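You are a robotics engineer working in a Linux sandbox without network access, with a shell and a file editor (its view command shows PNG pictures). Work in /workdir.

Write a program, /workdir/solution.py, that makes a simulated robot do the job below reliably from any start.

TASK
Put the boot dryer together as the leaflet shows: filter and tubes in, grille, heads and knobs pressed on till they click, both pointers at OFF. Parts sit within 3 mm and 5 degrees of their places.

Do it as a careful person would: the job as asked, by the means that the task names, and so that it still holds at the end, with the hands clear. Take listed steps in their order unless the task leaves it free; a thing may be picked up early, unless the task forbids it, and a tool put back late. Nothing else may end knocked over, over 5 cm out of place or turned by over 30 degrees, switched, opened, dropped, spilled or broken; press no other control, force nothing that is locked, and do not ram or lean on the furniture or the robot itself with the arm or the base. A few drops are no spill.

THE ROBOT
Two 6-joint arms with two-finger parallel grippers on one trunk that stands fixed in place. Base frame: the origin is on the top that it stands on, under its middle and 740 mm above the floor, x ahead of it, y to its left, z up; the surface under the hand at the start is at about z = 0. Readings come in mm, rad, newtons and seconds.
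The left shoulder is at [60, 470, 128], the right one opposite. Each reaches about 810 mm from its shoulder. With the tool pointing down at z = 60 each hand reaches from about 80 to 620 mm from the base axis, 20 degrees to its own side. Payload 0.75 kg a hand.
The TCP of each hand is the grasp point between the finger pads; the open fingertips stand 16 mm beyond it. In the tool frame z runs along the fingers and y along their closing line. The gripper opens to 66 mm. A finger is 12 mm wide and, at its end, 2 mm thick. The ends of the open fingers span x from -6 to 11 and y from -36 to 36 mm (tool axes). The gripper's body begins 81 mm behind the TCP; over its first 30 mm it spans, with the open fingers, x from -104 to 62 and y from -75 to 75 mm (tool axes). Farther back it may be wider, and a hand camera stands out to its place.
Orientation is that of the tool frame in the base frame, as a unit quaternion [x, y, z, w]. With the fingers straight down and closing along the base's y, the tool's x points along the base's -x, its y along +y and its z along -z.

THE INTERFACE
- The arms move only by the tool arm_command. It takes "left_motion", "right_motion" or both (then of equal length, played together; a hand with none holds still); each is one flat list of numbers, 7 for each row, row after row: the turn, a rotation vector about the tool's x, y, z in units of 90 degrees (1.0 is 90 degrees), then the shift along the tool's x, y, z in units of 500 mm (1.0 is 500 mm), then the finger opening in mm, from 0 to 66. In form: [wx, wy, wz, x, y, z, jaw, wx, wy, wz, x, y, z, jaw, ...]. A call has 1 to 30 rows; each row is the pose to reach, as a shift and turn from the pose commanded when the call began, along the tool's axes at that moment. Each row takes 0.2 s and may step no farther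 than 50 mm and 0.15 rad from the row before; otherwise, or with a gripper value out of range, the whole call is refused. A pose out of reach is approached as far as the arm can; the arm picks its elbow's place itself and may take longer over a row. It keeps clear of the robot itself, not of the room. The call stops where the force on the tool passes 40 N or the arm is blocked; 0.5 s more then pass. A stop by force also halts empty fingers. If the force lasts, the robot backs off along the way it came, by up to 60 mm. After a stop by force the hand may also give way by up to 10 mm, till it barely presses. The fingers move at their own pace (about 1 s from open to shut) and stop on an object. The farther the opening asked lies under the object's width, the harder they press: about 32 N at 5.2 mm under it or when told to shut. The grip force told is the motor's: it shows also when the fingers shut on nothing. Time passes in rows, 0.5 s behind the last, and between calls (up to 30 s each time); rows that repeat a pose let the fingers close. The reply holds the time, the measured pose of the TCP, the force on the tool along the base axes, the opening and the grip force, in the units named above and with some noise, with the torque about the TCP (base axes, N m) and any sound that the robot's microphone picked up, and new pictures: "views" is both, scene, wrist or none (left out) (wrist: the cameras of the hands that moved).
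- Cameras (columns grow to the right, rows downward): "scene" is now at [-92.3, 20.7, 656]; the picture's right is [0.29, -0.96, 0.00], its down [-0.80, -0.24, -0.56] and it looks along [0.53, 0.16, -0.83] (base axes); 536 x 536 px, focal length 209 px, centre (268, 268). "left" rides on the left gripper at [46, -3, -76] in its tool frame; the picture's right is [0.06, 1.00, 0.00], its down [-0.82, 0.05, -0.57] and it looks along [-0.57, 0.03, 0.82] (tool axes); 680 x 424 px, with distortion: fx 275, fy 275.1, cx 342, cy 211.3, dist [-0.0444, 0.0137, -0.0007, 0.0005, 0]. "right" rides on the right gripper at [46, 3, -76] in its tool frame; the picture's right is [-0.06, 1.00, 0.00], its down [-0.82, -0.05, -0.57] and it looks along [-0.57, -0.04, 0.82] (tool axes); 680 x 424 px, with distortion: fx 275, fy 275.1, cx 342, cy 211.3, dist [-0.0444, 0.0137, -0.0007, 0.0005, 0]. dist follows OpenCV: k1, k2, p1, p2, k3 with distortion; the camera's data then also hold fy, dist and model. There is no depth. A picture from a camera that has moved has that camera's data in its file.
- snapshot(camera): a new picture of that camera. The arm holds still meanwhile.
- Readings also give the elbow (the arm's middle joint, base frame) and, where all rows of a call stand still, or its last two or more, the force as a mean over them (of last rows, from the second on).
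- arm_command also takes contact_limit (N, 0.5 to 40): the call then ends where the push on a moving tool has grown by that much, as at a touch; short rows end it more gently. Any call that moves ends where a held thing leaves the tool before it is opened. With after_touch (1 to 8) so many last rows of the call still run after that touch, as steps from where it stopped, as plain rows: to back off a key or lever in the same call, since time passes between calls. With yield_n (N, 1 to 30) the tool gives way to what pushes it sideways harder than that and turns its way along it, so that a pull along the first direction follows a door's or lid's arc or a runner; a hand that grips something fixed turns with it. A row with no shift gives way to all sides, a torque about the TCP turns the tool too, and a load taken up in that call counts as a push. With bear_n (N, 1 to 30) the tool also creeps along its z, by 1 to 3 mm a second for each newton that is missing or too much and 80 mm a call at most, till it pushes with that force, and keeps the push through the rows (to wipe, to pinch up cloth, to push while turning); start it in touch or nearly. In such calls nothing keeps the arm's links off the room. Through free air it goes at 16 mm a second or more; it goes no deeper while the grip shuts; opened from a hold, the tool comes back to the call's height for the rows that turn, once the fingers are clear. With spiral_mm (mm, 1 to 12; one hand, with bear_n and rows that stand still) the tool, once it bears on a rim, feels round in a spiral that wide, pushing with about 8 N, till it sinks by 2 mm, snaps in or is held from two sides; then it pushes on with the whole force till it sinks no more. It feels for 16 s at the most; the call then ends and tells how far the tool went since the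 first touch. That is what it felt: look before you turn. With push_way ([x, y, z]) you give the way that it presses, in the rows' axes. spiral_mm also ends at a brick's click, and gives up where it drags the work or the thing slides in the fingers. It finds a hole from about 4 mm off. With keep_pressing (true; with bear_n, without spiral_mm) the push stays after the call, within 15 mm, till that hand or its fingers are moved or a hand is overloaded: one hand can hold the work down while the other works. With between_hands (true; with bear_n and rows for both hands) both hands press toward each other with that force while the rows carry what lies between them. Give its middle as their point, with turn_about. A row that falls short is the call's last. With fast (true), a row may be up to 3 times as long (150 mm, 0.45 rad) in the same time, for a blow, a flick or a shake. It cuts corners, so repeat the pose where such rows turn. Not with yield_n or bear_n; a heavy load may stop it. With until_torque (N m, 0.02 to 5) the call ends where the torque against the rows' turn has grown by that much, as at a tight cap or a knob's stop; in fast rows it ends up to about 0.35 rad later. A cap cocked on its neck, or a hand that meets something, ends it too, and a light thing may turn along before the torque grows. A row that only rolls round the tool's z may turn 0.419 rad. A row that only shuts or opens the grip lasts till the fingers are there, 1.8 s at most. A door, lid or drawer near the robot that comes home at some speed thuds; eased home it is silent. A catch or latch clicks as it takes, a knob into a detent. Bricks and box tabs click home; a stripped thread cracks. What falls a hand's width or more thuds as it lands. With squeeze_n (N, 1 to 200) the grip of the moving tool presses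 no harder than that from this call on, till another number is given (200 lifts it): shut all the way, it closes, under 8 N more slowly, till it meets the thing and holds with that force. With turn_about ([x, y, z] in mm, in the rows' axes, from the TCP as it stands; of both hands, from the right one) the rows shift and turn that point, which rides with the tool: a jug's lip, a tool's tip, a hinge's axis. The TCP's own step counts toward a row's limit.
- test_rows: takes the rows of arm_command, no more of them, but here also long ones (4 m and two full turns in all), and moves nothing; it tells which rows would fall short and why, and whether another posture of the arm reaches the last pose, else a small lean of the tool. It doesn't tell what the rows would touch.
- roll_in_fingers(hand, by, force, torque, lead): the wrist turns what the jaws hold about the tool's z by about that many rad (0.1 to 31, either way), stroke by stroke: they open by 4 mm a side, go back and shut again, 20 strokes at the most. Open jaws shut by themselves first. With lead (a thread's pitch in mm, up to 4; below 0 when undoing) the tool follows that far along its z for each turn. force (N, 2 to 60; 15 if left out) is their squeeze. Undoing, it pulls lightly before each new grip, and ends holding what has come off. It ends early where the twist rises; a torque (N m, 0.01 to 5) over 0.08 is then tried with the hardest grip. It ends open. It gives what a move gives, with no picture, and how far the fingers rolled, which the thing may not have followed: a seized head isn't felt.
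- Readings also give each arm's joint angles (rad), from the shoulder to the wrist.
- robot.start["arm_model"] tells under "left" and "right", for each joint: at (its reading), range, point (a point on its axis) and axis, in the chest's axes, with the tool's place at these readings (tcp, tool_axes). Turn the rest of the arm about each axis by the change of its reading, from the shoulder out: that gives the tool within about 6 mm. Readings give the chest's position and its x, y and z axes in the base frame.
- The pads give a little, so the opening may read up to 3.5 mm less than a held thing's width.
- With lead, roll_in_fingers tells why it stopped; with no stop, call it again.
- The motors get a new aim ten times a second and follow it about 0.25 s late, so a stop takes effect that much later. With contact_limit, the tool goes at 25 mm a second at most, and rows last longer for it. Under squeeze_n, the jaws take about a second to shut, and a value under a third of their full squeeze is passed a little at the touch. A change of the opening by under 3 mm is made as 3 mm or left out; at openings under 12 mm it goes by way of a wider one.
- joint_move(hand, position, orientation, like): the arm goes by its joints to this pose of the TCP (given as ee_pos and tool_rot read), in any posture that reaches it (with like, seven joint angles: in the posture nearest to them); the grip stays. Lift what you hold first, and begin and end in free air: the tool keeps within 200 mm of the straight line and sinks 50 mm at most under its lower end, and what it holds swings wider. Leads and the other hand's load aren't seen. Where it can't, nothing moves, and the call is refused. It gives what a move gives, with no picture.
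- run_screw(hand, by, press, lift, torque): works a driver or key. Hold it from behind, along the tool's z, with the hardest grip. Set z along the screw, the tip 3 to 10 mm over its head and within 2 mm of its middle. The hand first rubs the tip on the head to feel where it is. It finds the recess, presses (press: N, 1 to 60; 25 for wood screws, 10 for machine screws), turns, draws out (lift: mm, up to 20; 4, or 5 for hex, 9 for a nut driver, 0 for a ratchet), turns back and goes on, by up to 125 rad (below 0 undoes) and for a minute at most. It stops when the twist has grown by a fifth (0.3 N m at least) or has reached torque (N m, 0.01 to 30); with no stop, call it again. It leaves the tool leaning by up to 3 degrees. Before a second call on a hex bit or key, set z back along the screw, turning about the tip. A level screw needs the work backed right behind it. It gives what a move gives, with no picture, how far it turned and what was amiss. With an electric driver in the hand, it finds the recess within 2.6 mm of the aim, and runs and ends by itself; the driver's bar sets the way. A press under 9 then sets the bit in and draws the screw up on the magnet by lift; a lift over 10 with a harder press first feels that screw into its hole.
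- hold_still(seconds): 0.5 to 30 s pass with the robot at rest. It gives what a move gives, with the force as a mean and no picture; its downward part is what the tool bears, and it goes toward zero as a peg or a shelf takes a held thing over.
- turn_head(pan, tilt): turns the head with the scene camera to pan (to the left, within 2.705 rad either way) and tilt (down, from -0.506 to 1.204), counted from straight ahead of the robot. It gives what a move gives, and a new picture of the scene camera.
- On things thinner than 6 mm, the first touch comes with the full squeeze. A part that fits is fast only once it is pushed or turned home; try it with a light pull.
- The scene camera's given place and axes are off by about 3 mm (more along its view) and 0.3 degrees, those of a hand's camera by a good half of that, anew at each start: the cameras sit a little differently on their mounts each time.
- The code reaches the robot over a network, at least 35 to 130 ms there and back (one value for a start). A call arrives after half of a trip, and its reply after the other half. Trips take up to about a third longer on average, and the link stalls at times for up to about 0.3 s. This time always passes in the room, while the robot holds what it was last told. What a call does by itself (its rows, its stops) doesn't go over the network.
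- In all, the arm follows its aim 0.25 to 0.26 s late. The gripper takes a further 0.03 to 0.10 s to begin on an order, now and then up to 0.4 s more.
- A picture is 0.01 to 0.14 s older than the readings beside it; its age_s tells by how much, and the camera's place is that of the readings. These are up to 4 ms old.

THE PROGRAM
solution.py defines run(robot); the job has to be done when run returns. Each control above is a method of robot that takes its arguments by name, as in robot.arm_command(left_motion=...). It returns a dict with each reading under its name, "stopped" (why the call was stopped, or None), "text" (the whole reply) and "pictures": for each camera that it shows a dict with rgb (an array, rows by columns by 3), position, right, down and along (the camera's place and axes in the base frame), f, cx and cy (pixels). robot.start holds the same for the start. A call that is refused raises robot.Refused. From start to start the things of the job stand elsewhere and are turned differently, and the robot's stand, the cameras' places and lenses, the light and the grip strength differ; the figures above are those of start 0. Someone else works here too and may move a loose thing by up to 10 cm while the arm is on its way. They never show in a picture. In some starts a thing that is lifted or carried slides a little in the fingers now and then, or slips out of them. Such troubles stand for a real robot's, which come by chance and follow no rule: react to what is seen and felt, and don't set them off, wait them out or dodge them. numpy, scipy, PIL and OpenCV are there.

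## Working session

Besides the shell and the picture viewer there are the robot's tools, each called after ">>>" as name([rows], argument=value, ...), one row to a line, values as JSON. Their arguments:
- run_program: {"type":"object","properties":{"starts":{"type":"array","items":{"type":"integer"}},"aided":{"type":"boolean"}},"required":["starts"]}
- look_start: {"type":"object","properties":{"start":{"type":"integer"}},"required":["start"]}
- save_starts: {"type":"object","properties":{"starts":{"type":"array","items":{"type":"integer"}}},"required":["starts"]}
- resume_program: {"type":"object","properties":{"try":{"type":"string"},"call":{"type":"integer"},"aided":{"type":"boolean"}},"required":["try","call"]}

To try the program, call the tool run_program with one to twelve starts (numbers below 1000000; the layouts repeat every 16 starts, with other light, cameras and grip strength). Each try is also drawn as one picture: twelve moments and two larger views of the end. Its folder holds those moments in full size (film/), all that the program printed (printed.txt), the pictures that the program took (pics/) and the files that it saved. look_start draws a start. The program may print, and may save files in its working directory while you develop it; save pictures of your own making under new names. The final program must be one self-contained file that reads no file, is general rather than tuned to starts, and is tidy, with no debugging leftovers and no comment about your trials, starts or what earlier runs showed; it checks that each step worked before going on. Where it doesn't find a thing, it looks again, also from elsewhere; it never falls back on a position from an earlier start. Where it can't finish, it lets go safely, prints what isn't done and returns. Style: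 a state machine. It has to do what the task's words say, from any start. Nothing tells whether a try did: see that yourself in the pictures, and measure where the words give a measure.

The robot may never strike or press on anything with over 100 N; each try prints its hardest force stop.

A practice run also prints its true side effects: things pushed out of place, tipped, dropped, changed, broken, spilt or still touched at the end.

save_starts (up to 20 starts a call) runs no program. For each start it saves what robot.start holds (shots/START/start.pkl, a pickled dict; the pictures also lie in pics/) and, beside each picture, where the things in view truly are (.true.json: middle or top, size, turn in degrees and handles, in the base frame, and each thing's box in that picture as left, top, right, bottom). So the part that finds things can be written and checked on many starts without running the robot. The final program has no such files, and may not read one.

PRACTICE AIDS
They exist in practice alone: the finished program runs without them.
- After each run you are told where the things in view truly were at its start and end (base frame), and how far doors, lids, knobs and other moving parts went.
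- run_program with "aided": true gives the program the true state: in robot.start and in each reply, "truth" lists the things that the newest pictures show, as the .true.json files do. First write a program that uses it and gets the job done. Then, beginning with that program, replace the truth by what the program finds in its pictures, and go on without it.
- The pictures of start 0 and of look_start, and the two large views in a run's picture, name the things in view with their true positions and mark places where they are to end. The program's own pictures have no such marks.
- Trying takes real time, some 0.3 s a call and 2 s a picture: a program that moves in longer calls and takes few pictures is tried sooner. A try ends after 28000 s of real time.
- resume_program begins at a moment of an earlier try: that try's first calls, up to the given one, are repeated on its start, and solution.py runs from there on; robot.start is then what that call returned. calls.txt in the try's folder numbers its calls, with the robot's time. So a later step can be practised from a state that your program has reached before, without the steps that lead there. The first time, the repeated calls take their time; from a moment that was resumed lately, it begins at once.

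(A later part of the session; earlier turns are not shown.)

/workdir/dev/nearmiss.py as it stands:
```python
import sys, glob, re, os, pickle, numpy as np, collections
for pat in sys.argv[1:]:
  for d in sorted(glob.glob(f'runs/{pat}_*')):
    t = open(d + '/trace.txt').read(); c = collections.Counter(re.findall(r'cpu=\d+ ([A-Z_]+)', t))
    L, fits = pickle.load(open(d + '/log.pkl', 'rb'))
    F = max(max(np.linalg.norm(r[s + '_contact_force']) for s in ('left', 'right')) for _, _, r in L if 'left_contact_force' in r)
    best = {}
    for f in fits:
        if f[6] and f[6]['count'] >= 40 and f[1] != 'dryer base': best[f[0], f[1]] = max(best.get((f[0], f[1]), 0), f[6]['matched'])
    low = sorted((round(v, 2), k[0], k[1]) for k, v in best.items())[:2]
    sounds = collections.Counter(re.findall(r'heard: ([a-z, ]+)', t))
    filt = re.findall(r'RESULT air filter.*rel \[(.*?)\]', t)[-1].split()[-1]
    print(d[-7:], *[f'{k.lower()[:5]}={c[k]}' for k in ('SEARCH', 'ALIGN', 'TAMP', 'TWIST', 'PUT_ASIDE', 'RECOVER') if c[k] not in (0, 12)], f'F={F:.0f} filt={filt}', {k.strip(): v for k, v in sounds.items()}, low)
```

>>> run_program(starts=[414,440,441,442,443,444,445,446,447,448,449,450])

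```text
start 414: the program ran to its end; ended at 912 s after 600 calls; force stops 0; side effects: none; picture: runs/046_start414/film.png
truly, at the start (base frame, mm): dryer base middle [400.0, 113.0, 44.0], turned -91.0 degrees; air filter middle [146.0, 269.0, 11.0], turned -97.0 degrees; boot tube middle [339.0, 413.0, 83.0], turned 56.0 degrees; boot tube middle [449.0, 338.0, 83.0], turned 1.0 degrees; glove tube middle [271.0, 383.0, 55.0], turned 73.0 degrees; glove tube middle [227.0, 198.0, 55.0], turned 58.0 degrees; filter grille middle [256.0, 80.0, 14.0], turned 88.0 degrees; heat knob middle [98.0, -40.0, 11.0], turned 77.0 degrees; timer knob middle [165.0, -117.0, 11.0], turned -167.0 degrees; boot head middle [78.0, 184.0, 25.0], turned -8.0 degrees; boot head middle [35.0, 273.0, 25.0], turned -93.0 degrees; glove head middle [214.0, -53.0, 23.0], turned 14.0 degrees; glove head middle [124.0, 84.0, 23.0], turned -157.0 degrees
truly, at the end (base frame, mm): dryer base middle [400.0, 113.0, 44.0], turned -91.0 degrees; boot tube middle [443.0, 52.0, 149.0], turned 36.0 degrees; boot tube middle [446.0, 172.0, 149.0], turned -17.0 degrees; glove tube middle [408.0, 237.0, 121.0], turned 3.0 degrees; glove tube middle [403.0, -11.0, 121.0], turned 70.0 degrees; filter grille middle [364.0, 114.0, 80.0], turned 22.0 degrees; heat knob middle [355.0, 182.0, 77.0], turned -91.0 degrees; timer knob middle [353.0, 46.0, 77.0], turned -91.0 degrees; boot head middle [444.0, 52.0, 240.0], turned 139.0 degrees; boot head middle [446.0, 172.0, 240.0], turned 80.0 degrees; glove head middle [408.0, 237.0, 183.0], turned 54.0 degrees; glove head middle [403.0, -11.0, 183.0], turned 150.0 degrees
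#65 approach: the filter grille isn't where it was
#600 The boot dryer is put together.
calls 600 cpu 88

start 440: the program ran to its end; ended at 859 s after 583 calls; force stops 0; side effects: none; picture: runs/046_start440/film.png
truly, at the start (base frame, mm): dryer base middle [372.0, 100.0, 44.0], turned -82.0 degrees; air filter middle [63.0, 226.0, 11.0], turned -128.0 degrees; boot tube middle [258.0, 341.0, 20.0], turned -145.0 degrees; boot tube middle [433.0, 339.0, 83.0], turned 18.0 degrees; glove tube middle [324.0, 438.0, 16.0], turned -67.0 degrees; glove tube middle [364.0, 355.0, 55.0], turned -80.0 degrees; filter grille middle [81.0, 70.0, 14.0], turned -91.0 degrees; heat knob middle [121.0, -49.0, 11.0], turned -71.0 degrees; timer knob middle [215.0, -61.0, 11.0], turned 21.0 degrees; boot head middle [212.0, 236.0, 25.0], turned -80.0 degrees; boot head middle [215.0, 316.0, 25.0], turned -2.0 degrees; glove head middle [215.0, -221.0, 23.0], turned -143.0 degrees; glove head middle [201.0, 136.0, 23.0], turned 172.0 degrees
truly, at the end (base frame, mm): dryer base middle [372.0, 100.0, 44.0], turned -82.0 degrees; boot tube middle [425.0, 47.0, 149.0], turned -107.0 degrees; boot tube middle [409.0, 166.0, 149.0], turned 7.0 degrees; glove tube middle [394.0, -23.0, 121.0], turned -31.0 degrees; glove tube middle [361.0, 224.0, 121.0], turned -91.0 degrees; filter grille middle [337.0, 95.0, 80.0], turned -66.0 degrees; heat knob middle [318.0, 161.0, 77.0], turned -83.0 degrees; timer knob middle [336.0, 26.0, 77.0], turned -83.0 degrees; boot head middle [425.0, 46.0, 240.0], turned -174.0 degrees; boot head middle [410.0, 165.0, 241.0], turned 83.0 degrees; glove head middle [394.0, -23.0, 183.0], turned -106.0 degrees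; glove head middle [362.0, 223.0, 184.0], turned -175.0 degrees
#583 The boot dryer is put together.
calls 583 cpu 80

start 441: the program ran to its end; ended at 830 s after 571 calls; force stops 0; side effects: none; picture: runs/046_start441/film.png
truly, at the start (base frame, mm): dryer base middle [427.0, 27.0, 44.0], turned -98.0 degrees; air filter middle [194.0, 76.0, 11.0], turned 176.0 degrees; boot tube middle [364.0, 387.0, 83.0], turned -152.0 degrees; boot tube middle [416.0, 240.0, 83.0], turned -72.0 degrees; glove tube middle [253.0, 294.0, 55.0], turned -70.0 degrees; glove tube middle [348.0, 282.0, 55.0], turned -71.0 degrees; filter grille middle [155.0, -18.0, 14.0], turned -79.0 degrees; heat knob middle [265.0, -21.0, 11.0], turned 128.0 degrees; timer knob middle [205.0, -139.0, 11.0], turned 139.0 degrees; boot head middle [142.0, 148.0, 25.0], turned -170.0 degrees; boot head middle [168.0, 289.0, 25.0], turned 115.0 degrees; glove head middle [70.0, -222.0, 23.0], turned -59.0 degrees; glove head middle [273.0, 70.0, 23.0], turned -12.0 degrees; leaflet middle [662.0, 65.0, 133.0], turned -92.0 degrees
truly, at the end (base frame, mm): dryer base middle [427.0, 27.0, 44.0], turned -98.0 degrees; boot tube middle [463.0, -39.0, 149.0], turned -70.0 degrees; boot tube middle [480.0, 80.0, 149.0], turned -73.0 degrees; glove tube middle [413.0, -96.0, 121.0], turned 151.0 degrees; glove tube middle [450.0, 150.0, 121.0], turned -95.0 degrees; filter grille middle [391.0, 32.0, 80.0], turned -45.0 degrees; heat knob middle [391.0, 101.0, 77.0], turned -100.0 degrees; timer knob middle [371.0, -33.0, 77.0], turned -98.0 degrees; boot head middle [463.0, -39.0, 240.0], turned 124.0 degrees; boot head middle [480.0, 80.0, 240.0], turned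 29.0 degrees; glove head middle [413.0, -96.0, 183.0], turned 24.0 degrees; glove head middle [450.0, 150.0, 183.0], turned 8.0 degrees
#571 The boot dryer is put together.
calls 571 cpu 72

start 442: the program ran to its end; ended at 795 s after 531 calls; force stops 0; side effects: none; picture: runs/046_start442/film.png
truly, at the start (base frame, mm): dryer base middle [361.0, 88.0, 44.0], turned -91.0 degrees; air filter middle [44.0, 193.0, 11.0], turned 8.0 degrees; boot tube middle [287.0, 490.0, 83.0], turned 126.0 degrees; boot tube middle [431.0, 310.0, 83.0], turned 124.0 degrees; glove tube middle [333.0, 415.0, 55.0], turned -91.0 degrees; glove tube middle [206.0, 264.0, 55.0], turned -89.0 degrees; filter grille middle [195.0, 85.0, 14.0], turned -93.0 degrees; heat knob middle [185.0, -43.0, 11.0], turned -52.0 degrees; timer knob middle [277.0, -158.0, 11.0], turned -28.0 degrees; boot head middle [107.0, 108.0, 25.0], turned -142.0 degrees; boot head middle [214.0, 357.0, 25.0], turned 176.0 degrees; glove head middle [245.0, -269.0, 23.0], turned -48.0 degrees; glove head middle [117.0, -21.0, 23.0], turned -156.0 degrees; leaflet middle [587.0, 140.0, 133.0], turned -92.0 degrees
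truly, at the end (base frame, mm): dryer base middle [361.0, 88.0, 44.0], turned -91.0 degrees; boot tube middle [408.0, 147.0, 149.0], turned 73.0 degrees; boot tube middle [405.0, 27.0, 149.0], turned 115.0 degrees; glove tube middle [363.0, -36.0, 121.0], turned 135.0 degrees; glove tube middle [370.0, 212.0, 121.0], turned -79.0 degrees; filter grille middle [325.0, 89.0, 80.0], turned -100.0 degrees; heat knob middle [317.0, 157.0, 77.0], turned -91.0 degrees; timer knob middle [314.0, 21.0, 77.0], turned -92.0 degrees; boot head middle [408.0, 147.0, 240.0], turned -101.0 degrees; boot head middle [405.0, 27.0, 240.0], turned -84.0 degrees; glove head middle [363.0, -36.0, 183.0], turned -175.0 degrees; glove head middle [369.0, 212.0, 183.0], turned -116.0 degrees
#531 The boot dryer is put together.
calls 531 cpu 62

start 443: the program ran to its end; ended at 1041 s after 694 calls; force stops 0; side effects: none; picture: runs/046_start443/film.png
truly, at the start (base frame, mm): dryer base middle [435.0, 41.0, 44.0], turned -100.0 degrees; air filter middle [257.0, 196.0, 11.0], turned -16.0 degrees; boot tube middle [486.0, 402.0, 83.0], turned -114.0 degrees; boot tube middle [397.0, 272.0, 83.0], turned -14.0 degrees; glove tube middle [332.0, 343.0, 55.0], turned -9.0 degrees; glove tube middle [268.0, 310.0, 55.0], turned -44.0 degrees; filter grille middle [264.0, 108.0, 14.0], turned -76.0 degrees; heat knob middle [272.0, -133.0, 11.0], turned -27.0 degrees; timer knob middle [171.0, -140.0, 11.0], turned 95.0 degrees; boot head middle [164.0, 160.0, 25.0], turned -172.0 degrees; boot head middle [88.0, 272.0, 25.0], turned -77.0 degrees; glove head middle [127.0, -63.0, 23.0], turned -115.0 degrees; glove head middle [197.0, -31.0, 23.0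], turned -84.0 degrees; leaflet middle [669.0, 61.0, 133.0], turned -89.0 degrees
truly, at the end (base frame, mm): dryer base middle [435.0, 41.0, 44.0], turned -100.0 degrees; boot tube middle [490.0, 92.0, 149.0], turned -142.0 degrees; boot tube middle [469.0, -26.0, 149.0], turned -106.0 degrees; glove tube middle [418.0, -82.0, 121.0], turned 50.0 degrees; glove tube middle [461.0, 162.0, 121.0], turned -59.0 degrees; filter grille middle [399.0, 47.0, 80.0], turned -57.0 degrees; heat knob middle [401.0, 116.0, 77.0], turned -100.0 degrees; timer knob middle [378.0, -18.0, 77.0], turned -100.0 degrees; boot head middle [469.0, -26.0, 240.0], turned 112.0 degrees; boot head middle [490.0, 92.0, 240.0], turned 63.0 degrees; glove head middle [418.0, -83.0, 183.0], turned -119.0 degrees; glove head middle [461.0, 162.0, 184.0], turned -19.0 degrees
#79 take: the filter grille isn't where it was
#694 The boot dryer is put together.
calls 694 cpu 79

start 444: the program ran to its end; ended at 866 s after 586 calls; force stops 0; side effects: none; picture: runs/046_start444/film.png
truly, at the start (base frame, mm): dryer base middle [403.0, 96.0, 44.0], turned -95.0 degrees; air filter middle [240.0, 314.0, 11.0], turned -125.0 degrees; boot tube middle [353.0, 488.0, 83.0], turned 89.0 degrees; boot tube middle [363.0, 372.0, 83.0], turned 179.0 degrees; glove tube middle [249.0, 434.0, 55.0], turned 59.0 degrees; glove tube middle [395.0, 303.0, 55.0], turned -60.0 degrees; filter grille middle [221.0, 23.0, 14.0], turned -174.0 degrees; heat knob middle [254.0, -57.0, 11.0], turned -79.0 degrees; timer knob middle [201.0, -166.0, 11.0], turned -8.0 degrees; boot head middle [159.0, 192.0, 25.0], turned -106.0 degrees; boot head middle [165.0, 367.0, 25.0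], turned 157.0 degrees; glove head middle [291.0, -165.0, 23.0], turned -143.0 degrees; glove head middle [118.0, -1.0, 23.0], turned 138.0 degrees
truly, at the end (base frame, mm): dryer base middle [403.0, 96.0, 44.0], turned -95.0 degrees; boot tube middle [453.0, 152.0, 149.0], turned 55.0 degrees; boot tube middle [443.0, 32.0, 149.0], turned 146.0 degrees; glove tube middle [419.0, 219.0, 121.0], turned -37.0 degrees; glove tube middle [398.0, -28.0, 121.0], turned 43.0 degrees; filter grille middle [367.0, 99.0, 80.0], turned -148.0 degrees; heat knob middle [363.0, 168.0, 77.0], turned -94.0 degrees; timer knob middle [351.0, 32.0, 77.0], turned -95.0 degrees; boot head middle [453.0, 152.0, 240.0], turned -33.0 degrees; boot head middle [443.0, 32.0, 240.0], turned -73.0 degrees; glove head middle [398.0, -28.0, 183.0], turned -179.0 degrees; glove head middle [419.0, 220.0, 183.0], turned -173.0 degrees
#586 The boot dryer is put together.
calls 586 cpu 73

start 445: the program ran to its end; ended at 829 s after 570 calls; force stops 0; side effects: none; picture: runs/046_start445/film.png
truly, at the start (base frame, mm): dryer base middle [431.0, 14.0, 44.0], turned -89.0 degrees; air filter middle [199.0, 273.0, 11.0], turned -50.0 degrees; boot tube middle [429.0, 462.0, 83.0], turned -173.0 degrees; boot tube middle [422.0, 335.0, 83.0], turned -27.0 degrees; glove tube middle [291.0, 298.0, 55.0], turned -25.0 degrees; glove tube middle [455.0, 231.0, 55.0], turned -130.0 degrees; filter grille middle [181.0, 90.0, 14.0], turned -15.0 degrees; heat knob middle [216.0, -137.0, 11.0], turned 64.0 degrees; timer knob middle [285.0, -102.0, 11.0], turned -114.0 degrees; boot head middle [283.0, 102.0, 25.0], turned 77.0 degrees; boot head middle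 [221.0, 374.0, 25.0], turned -83.0 degrees; glove head middle [227.0, -246.0, 23.0], turned -126.0 degrees; glove head middle [285.0, -19.0, 23.0], turned -126.0 degrees; leaflet middle [664.0, -4.0, 133.0], turned -90.0 degrees
truly, at the end (base frame, mm): dryer base middle [431.0, 14.0, 44.0], turned -89.0 degrees; boot tube middle [477.0, -45.0, 149.0], turned -106.0 degrees; boot tube middle [475.0, 75.0, 149.0], turned -47.0 degrees; glove tube middle [439.0, -109.0, 121.0], turned -154.0 degrees; glove tube middle [434.0, 138.0, 121.0], turned 118.0 degrees; filter grille middle [395.0, 14.0, 80.0], turned -44.0 degrees; heat knob middle [384.0, 81.0, 77.0], turned -90.0 degrees; timer knob middle [387.0, -55.0, 77.0], turned -89.0 degrees; boot head middle [477.0, -45.0, 240.0], turned 72.0 degrees; boot head middle [475.0, 75.0, 240.0], turned 151.0 degrees; glove head middle [439.0, -109.0, 183.0], turned -95.0 degrees; glove head middle [434.0, 138.0, 183.0], turned -131.0 degrees
#570 The boot dryer is put together.
calls 570 cpu 68

start 446: the program ran to its end; ended at 887 s after 614 calls; force stops 0; side effects: none; picture: runs/046_start446/film.png
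truly, at the start (base frame, mm): dryer base middle [400.0, 113.0, 44.0], turned -91.0 degrees; air filter middle [146.0, 269.0, 11.0], turned -97.0 degrees; boot tube middle [339.0, 413.0, 83.0], turned 56.0 degrees; boot tube middle [449.0, 338.0, 83.0], turned 1.0 degrees; glove tube middle [271.0, 383.0, 55.0], turned 73.0 degrees; glove tube middle [227.0, 198.0, 55.0], turned 58.0 degrees; filter grille middle [256.0, 80.0, 14.0], turned 88.0 degrees; heat knob middle [98.0, -40.0, 11.0], turned 77.0 degrees; timer knob middle [165.0, -117.0, 11.0], turned -167.0 degrees; boot head middle [78.0, 184.0, 25.0], turned -8.0 degrees; boot head middle [35.0, 273.0, 25.0], turned -93.0 degrees; glove head middle [214.0, -53.0, 23.0], turned 14.0 degrees; glove head middle [124.0, 84.0, 23.0], turned -157.0 degrees; leaflet middle [621.0, 84.0, 133.0], turned -92.0 degrees
truly, at the end (base frame, mm): dryer base middle [400.0, 113.0, 44.0], turned -91.0 degrees; boot tube middle [444.0, 52.0, 149.0], turned 37.0 degrees; boot tube middle [446.0, 172.0, 149.0], turned -20.0 degrees; glove tube middle [408.0, 237.0, 121.0], turned 3.0 degrees; glove tube middle [403.0, -11.0, 121.0], turned 70.0 degrees; filter grille middle [364.0, 114.0, 80.0], turned 58.0 degrees; heat knob middle [355.0, 182.0, 77.0], turned -91.0 degrees; timer knob middle [353.0, 46.0, 77.0], turned -91.0 degrees; boot head middle [444.0, 52.0, 240.0], turned 151.0 degrees; boot head middle [446.0, 172.0, 240.0], turned 81.0 degrees; glove head middle [408.0, 237.0, 183.0], turned 54.0 degrees; glove head middle [403.0, -11.0, 183.0], turned 149.0 degrees
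#614 The boot dryer is put together.
calls 614 cpu 65

start 447: the program ran to its end; ended at 932 s after 651 calls; force stops 0; side effects: none; picture: runs/046_start447/film.png
truly, at the start (base frame, mm): dryer base middle [412.0, 18.0, 44.0], turned -90.0 degrees; air filter middle [317.0, 239.0, 11.0], turned -54.0 degrees; boot tube middle [469.0, 414.0, 83.0], turned -72.0 degrees; boot tube middle [470.0, 285.0, 83.0], turned 84.0 degrees; glove tube middle [310.0, 327.0, 55.0], turned 49.0 degrees; glove tube middle [408.0, 250.0, 55.0], turned -84.0 degrees; filter grille middle [261.0, 33.0, 14.0], turned -78.0 degrees; heat knob middle [122.0, 28.0, 11.0], turned 43.0 degrees; timer knob middle [187.0, -72.0, 11.0], turned 17.0 degrees; boot head middle [201.0, 144.0, 25.0], turned -74.0 degrees; boot head middle [73.0, 276.0, 25.0], turned -114.0 degrees; glove head middle [79.0, -169.0, 23.0], turned 164.0 degrees; glove head middle [263.0, -63.0, 23.0], turned -139.0 degrees; leaflet middle [652.0, 142.0, 133.0], turned -87.0 degrees
truly, at the end (base frame, mm): dryer base middle [412.0, 17.0, 44.0], turned -90.0 degrees; boot tube middle [457.0, -43.0, 149.0], turned 8.0 degrees; boot tube middle [457.0, 77.0, 149.0], turned 61.0 degrees; glove tube middle [416.0, -106.0, 121.0], turned -78.0 degrees; glove tube middle [417.0, 141.0, 121.0], turned -143.0 degrees; filter grille middle [376.0, 18.0, 80.0], turned -109.0 degrees; heat knob middle [366.0, 86.0, 77.0], turned -92.0 degrees; timer knob middle [366.0, -50.0, 77.0], turned -91.0 degrees; boot head middle [457.0, -43.0, 240.0], turned -81.0 degrees; boot head middle [457.0, 77.0, 240.0], turned 36.0 degrees; glove head middle [416.0, -106.0, 183.0], turned 121.0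 degrees; glove head middle [418.0, 141.0, 184.0], turned -144.0 degrees
#651 The boot dryer is put together.
calls 651 cpu 68

start 448: the program ran to its end; ended at 856 s after 585 calls; force stops 0; side effects: none; picture: runs/046_start448/film.png
truly, at the start (base frame, mm): dryer base middle [438.0, 13.0, 44.0], turned -92.0 degrees; air filter middle [209.0, 228.0, 11.0], turned 125.0 degrees; boot tube middle [352.0, 393.0, 83.0], turned 51.0 degrees; boot tube middle [412.0, 269.0, 83.0], turned 98.0 degrees; glove tube middle [326.0, 319.0, 55.0], turned -92.0 degrees; glove tube middle [293.0, 238.0, 55.0], turned -90.0 degrees; filter grille middle [257.0, -7.0, 14.0], turned -120.0 degrees; heat knob middle [304.0, -85.0, 11.0], turned 12.0 degrees; timer knob middle [272.0, -186.0, 11.0], turned -135.0 degrees; boot head middle [211.0, 138.0, 25.0], turned -123.0 degrees; boot head middle [271.0, 396.0, 25.0], turned 120.0 degrees; glove head middle [86.0, -184.0, 23.0], turned 52.0 degrees; glove head middle [125.0, -52.0, 23.0], turned 101.0 degrees; leaflet middle [655.0, 50.0, 133.0], turned -92.0 degrees
truly, at the end (base frame, mm): dryer base middle [438.0, 13.0, 44.0], turned -92.0 degrees; boot tube middle [485.0, 71.0, 149.0], turned 15.0 degrees; boot tube middle [481.0, -49.0, 149.0], turned 179.0 degrees; glove tube middle [448.0, 136.0, 121.0], turned -169.0 degrees; glove tube middle [438.0, -111.0, 121.0], turned 148.0 degrees; filter grille middle [402.0, 14.0, 80.0], turned -141.0 degrees; heat knob middle [395.0, 83.0, 77.0], turned -93.0 degrees; timer knob middle [389.0, -53.0, 77.0], turned -92.0 degrees; boot head middle [481.0, -49.0, 240.0], turned -143.0 degrees; boot head middle [485.0, 71.0, 240.0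], turned -164.0 degrees; glove head middle [438.0, -111.0, 183.0], turned 48.0 degrees; glove head middle [448.0, 136.0, 183.0], turned 142.0 degrees
#585 The boot dryer is put together.
calls 585 cpu 72

start 449: the program ran to its end; ended at 940 s after 612 calls; force stops 0; side effects: none; picture: runs/046_start449/film.png
truly, at the start (base frame, mm): dryer base middle [260.0, 55.0, 44.0], turned -135.0 degrees; air filter middle [266.0, 369.0, 11.0], turned -117.0 degrees; boot tube middle [366.0, 536.0, 83.0], turned 61.0 degrees; boot tube middle [461.0, 244.0, 83.0], turned 43.0 degrees; glove tube middle [417.0, 341.0, 55.0], turned 66.0 degrees; glove tube middle [365.0, 308.0, 55.0], turned -159.0 degrees; filter grille middle [114.0, 152.0, 14.0], turned -44.0 degrees; heat knob middle [-31.0, 212.0, 11.0], turned -61.0 degrees; timer knob middle [-78.0, 147.0, 11.0], turned -2.0 degrees; boot head middle [185.0, 308.0, 25.0], turned -52.0 degrees; boot head middle [246.0, 496.0, 25.0], turned -4.0 degrees; glove head middle [-59.0, -147.0, 23.0], turned 107.0 degrees; glove head middle [51.0, 252.0, 23.0], turned 26.0 degrees; leaflet middle [531.0, -461.0, 133.0], turned 45.0 degrees
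truly, at the end (base frame, mm): dryer base middle [260.0, 55.0, 44.0], turned -135.0 degrees; air filter middle [235.0, 80.0, 77.0], turned 108.0 degrees; boot tube middle [335.0, 66.0, 149.0], turned -8.0 degrees; boot tube middle [250.0, -19.0, 149.0], turned -7.0 degrees; glove tube middle [176.0, -36.0, 121.0], turned 14.0 degrees; glove tube middle [352.0, 139.0, 121.0], turned 140.0 degrees; filter grille middle [235.0, 81.0, 80.0], turned -23.0 degrees; heat knob middle [276.0, 136.0, 77.0], turned -135.0 degrees; timer knob middle [180.0, 40.0, 77.0], turned -136.0 degrees; boot head middle [335.0, 66.0, 240.0], turned -175.0 degrees; boot head middle [250.0, -19.0, 240.0], turned 161.0 degrees; glove head middle [176.0, -36.0, 183.0], turned 31.0 degrees; glove head middle [352.0, 139.0, 183.0], turned 176.0 degrees; leaflet middle [531.0, -461.0, 133.0], turned 45.0 degrees
#612 The boot dryer is put together.
calls 612 cpu 89

start 450: the program ran to its end; ended at 836 s after 595 calls; force stops 0; side effects: none; picture: runs/046_start450/film.png
truly, at the start (base frame, mm): dryer base middle [441.0, 57.0, 44.0], turned -86.0 degrees; air filter middle [182.0, 279.0, 11.0], turned 13.0 degrees; boot tube middle [374.0, 430.0, 83.0], turned -67.0 degrees; boot tube middle [498.0, 292.0, 83.0], turned -99.0 degrees; glove tube middle [363.0, 337.0, 55.0], turned -31.0 degrees; glove tube middle [412.0, 275.0, 55.0], turned -64.0 degrees; filter grille middle [123.0, 61.0, 14.0], turned 107.0 degrees; heat knob middle [287.0, -127.0, 11.0], turned 146.0 degrees; timer knob middle [143.0, -41.0, 11.0], turned 176.0 degrees; boot head middle [287.0, 102.0, 25.0], turned -26.0 degrees; boot head middle [249.0, 402.0, 25.0], turned 57.0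 degrees; glove head middle [261.0, -199.0, 23.0], turned 70.0 degrees; glove head middle [246.0, 25.0, 23.0], turned 88.0 degrees; leaflet middle [670.0, 43.0, 133.0], turned -89.0 degrees
truly, at the end (base frame, mm): dryer base middle [441.0, 57.0, 44.0], turned -86.0 degrees; boot tube middle [481.0, 120.0, 149.0], turned -103.0 degrees; boot tube middle [490.0, 1.0, 149.0], turned -19.0 degrees; glove tube middle [454.0, -66.0, 121.0], turned -151.0 degrees; glove tube middle [437.0, 181.0, 121.0], turned -72.0 degrees; filter grille middle [405.0, 55.0, 80.0], turned 141.0 degrees; heat knob middle [390.0, 122.0, 77.0], turned -87.0 degrees; timer knob middle [400.0, -14.0, 77.0], turned -86.0 degrees; boot head middle [490.0, 1.0, 240.0], turned -5.0 degrees; boot head middle [481.0, 120.0, 240.0], turned -76.0 degrees; glove head middle [454.0, -66.0, 183.0], turned -172.0 degrees; glove head middle [437.0, 181.0, 183.0], turned 132.0 degrees
#595 The boot dryer is put together.
calls 595 cpu 69
```

```bash
cd /workdir && cp solution.py /tmp/dev_v3.py && python3 dev/nearmiss.py 046; python3 dev/audit.py 046; grep -n -B6 -A14 "isn't where" runs/046_start414/trace.txt | cut -c1-200; grep -n -B8 -A14 "isn't where" runs/046_start443/trace.txt | cut -c1-200
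```

```text
tart414 searc=1 tamp=1 recov=1 F=21 filt=-0.4 {'snap': 7} [(0.33, 65, 'filter grille'), (0.6, 267, 'glove tube')]
tart440 tamp=1 put_a=1 F=22 filt=-0.6 {'snap': 7} [(0.51, 280, 'glove tube'), (0.53, 275, 'glove tube')]
tart441 tamp=1 F=22 filt=-0.4 {'snap': 7} [(0.58, 286, 'glove tube'), (0.65, 298, 'glove tube')]
tart442 tamp=1 F=23 filt=-0.5 {'snap': 7} [(0.7, 327, 'boot tube'), (0.71, 347, 'boot tube')]
tart443 searc=1 align=14 tamp=1 twist=1 recov=1 F=21 filt=-0.7 {'snap': 7} [(0.09, 79, 'filter grille'), (0.62, 373, 'glove tube')]
tart444 align=13 tamp=1 F=23 filt=-0.5 {'snap': 7} [(0.59, 310, 'glove tube'), (0.6, 304, 'glove tube')]
tart445 tamp=1 F=22 filt=-0.6 {'snap': 7} [(0.56, 268, 'glove tube'), (0.61, 263, 'glove tube')]
tart446 align=13 tamp=1 F=24 filt=-0.8 {'snap': 7} [(0.67, 274, 'glove tube'), (0.68, 270, 'glove tube')]
tart447 align=14 tamp=1 F=22 filt=-0.7 {'snap': 7} [(0.64, 323, 'glove tube'), (0.68, 328, 'glove tube')]
tart448 tamp=1 put_a=1 F=27 filt=-0.8 {'snap': 7} [(0.62, 284, 'glove tube'), (0.63, 355, 'boot tube')]
tart449 searc=1 align=13 tamp=2 F=36 filt=-0.4 {'snap': 7} [(0.66, 95, 'air filter'), (0.66, 192, 'timer knob')]
tart450 align=13 tamp=1 F=23 filt=-0.4 {'snap': 7} [(0.52, 285, 'glove tube'), (0.56, 290, 'glove tube')]
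602
(18, '046_start449', 432, 'survey', 0.06)
(21, '046_start444', 410, 'survey', 0.13)
(23, '046_start445', 388, 'survey', 0.42)
(27, '046_start440', 330, 'survey', 0.14)
(27, '046_start445', 77, 'carry', 0.47)
(28, '046_start446', 23, 'approach', 0.14)
(28, '046_start446', 431, 'approach', 0.14)
(29, '046_start414', 357, 'survey', 0.13)
(29, '046_start441', 108, 'survey', 0.14)
(29, '046_start441', 154, 'survey', 0.14)
(29, '046_start445', 284, 'survey', 0.31)
(30, '046_start440', 582, 'survey', 0.15)
margins
(132, '046_start442', 2, 'stow', -0.08)
(76, '046_start445', 134, 'survey', -0.07)
(101, '046_start445', 114, 'carry', -0.02)
(131, '046_start443', 88, 'search', 0.02)
(146, '046_start443', 90, 'search', 0.02)
(32, '046_start443', 167, 'carry', 0.03)
(140, '046_start443', 102, 'search', 0.04)
(32, '046_start449', 383, 'survey', 0.04)
74-   #62 fit-scene dryer base: m=0.80 n=572 s=0.41 d=[-0.1  0.8 -0. ] [-0.  -0.  -0.1]
75-#62 t=110.6 cpu=16 CALIBRATE
76-#62 t=110.6 cpu=16 CHOOSE
77-#62 t=110.6 cpu=16 APPROACH left filter grille@[257.1  80.   13.5] lean 0 yaw 0.0 tilt 10 aside=False
78-   #65 fit filter grille: m=0.33 n=113 s=0.14 d=[ 3.2 -1.9  0.1] [-0.  -0.1  0. ]
79-   lost filter grille@[257.1  80.   13.5] lean 0 yaw 0.0
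80:!! approach: the filter grille isn't where it was
81-#65 t=119.1 cpu=16 RECOVER
82-#68 t=123.0 cpu=16 SURVEY
83-   #70 fit-scene dryer base: m=0.79 n=572 s=0.41 d=[-0.1  0.8 -0. ] [-0. -0. -0.]
84-#70 t=129.0 cpu=17 CALIBRATE
85-#70 t=129.0 cpu=17 SEARCH
86-   #73 fit dryer base: m=0.77 n=574 s=0.42 d=[ 0.6 -0.5 -0.2] [-0.1 -0.  -0. ]
87-   #75 fit dryer base: m=0.89 n=289 s=0.44 d=[0.3 1.4 0.1] [ 0.1 -0.   0.1]
88-   #77 fit dryer base: m=0.79 n=568 s=0.41 d=[-0.   0.2  0.3] [ 0.  -0.1  0.1]
89-   #79 fit dryer base: m=0.92 n=407 s=0.48 d=[-1.3 -0.5 -0.2] [-0.   0.2  0. ]
90-   #81 fit dryer base: m=0.93 n=98 s=0.38 d=[-0.5 -0.9 -0.1] [-0.1  0.  -0.1]
91-   #86 fit dryer base: none
92-   #89 fit dryer base: none
93-   #91 fit dryer base: m=0.96 n=443 s=0.63 d=[-1.5 -0.2 -0. ] [-0.   0.1  0. ]
94-   #93 fit dryer base: m=0.96 n=478 s=0.63 d=[-0.5  0.4 -0.1] [-0.1  0.1  0.1]
80-   #73 fit-scene dryer base: m=0.85 n=575 s=0.49 d=[ 0.4  0.7 -0. ] [-0.   0.  -0.2]
81-#73 t=126.7 cpu=15 CALIBRATE
82-#73 t=126.7 cpu=15 CHOOSE
83-#73 t=126.7 cpu=15 APPROACH left filter grille@[267.9 109.   13.5] lean 0 yaw 0.0 tilt 10 aside=False
84-   #76 fit filter grille: m=0.92 n=112 s=0.48 d=[-3.2  2.2 -0.9] [ 0.1  0.  -0. ]
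85-   #77 fit-scene dryer base: m=0.84 n=317 s=0.49 d=[ 0.4  0.1 -0. ] [-0.   0.   0.1]
86-#77 t=135.5 cpu=15 TAKE
87-   #79 fit filter grille: m=0.09 n=112 s=0.05 d=[ 0.2  0.1 -0. ] [ 0.  0. -0.]
88:!! take: the filter grille isn't where it was
89-#79 t=137.1 cpu=15 RECOVER
90-#82 t=141.4 cpu=15 SURVEY
91-   #84 fit-scene dryer base: m=0.85 n=575 s=0.49 d=[ 0.3  0.7 -0. ] [-0.   0.  -0.1]
92-   lost filter grille@[265.  110.9  13.2] lean 0 yaw 0.0
93-#84 t=147.3 cpu=16 CALIBRATE
94-#84 t=147.3 cpu=16 SEARCH
95-   #87 fit dryer base: m=0.83 n=497 s=0.43 d=[2.5 3.2 4.5] [ 0.3 -0.4 -0. ]
96-   #89 fit dryer base: m=0.79 n=459 s=0.45 d=[ 1.4 -1.8 -1.5] [-0.2  0.1 -0.2]
97-   #91 fit dryer base: none
98-   #93 fit dryer base: m=0.91 n=588 s=0.51 d=[0.9 0.9 0.5] [ 0.1 -0.1 -0. ]
99-   #95 fit dryer base: m=0.87 n=415 s=0.47 d=[-0.7  1.7  0.4] [0.3 0.  0. ]
100-   #99 fit dryer base: m=0.93 n=517 s=0.52 d=[-1.   1.2 -1.2] [ 0.  -0.2 -0.2]
101-   #101 fit dryer base: m=0.76 n=577 s=0.37 d=[-2.7  1.3  2.2] [ 0.   0.3 -0.1]
102-   #104 fit dryer base: none
```

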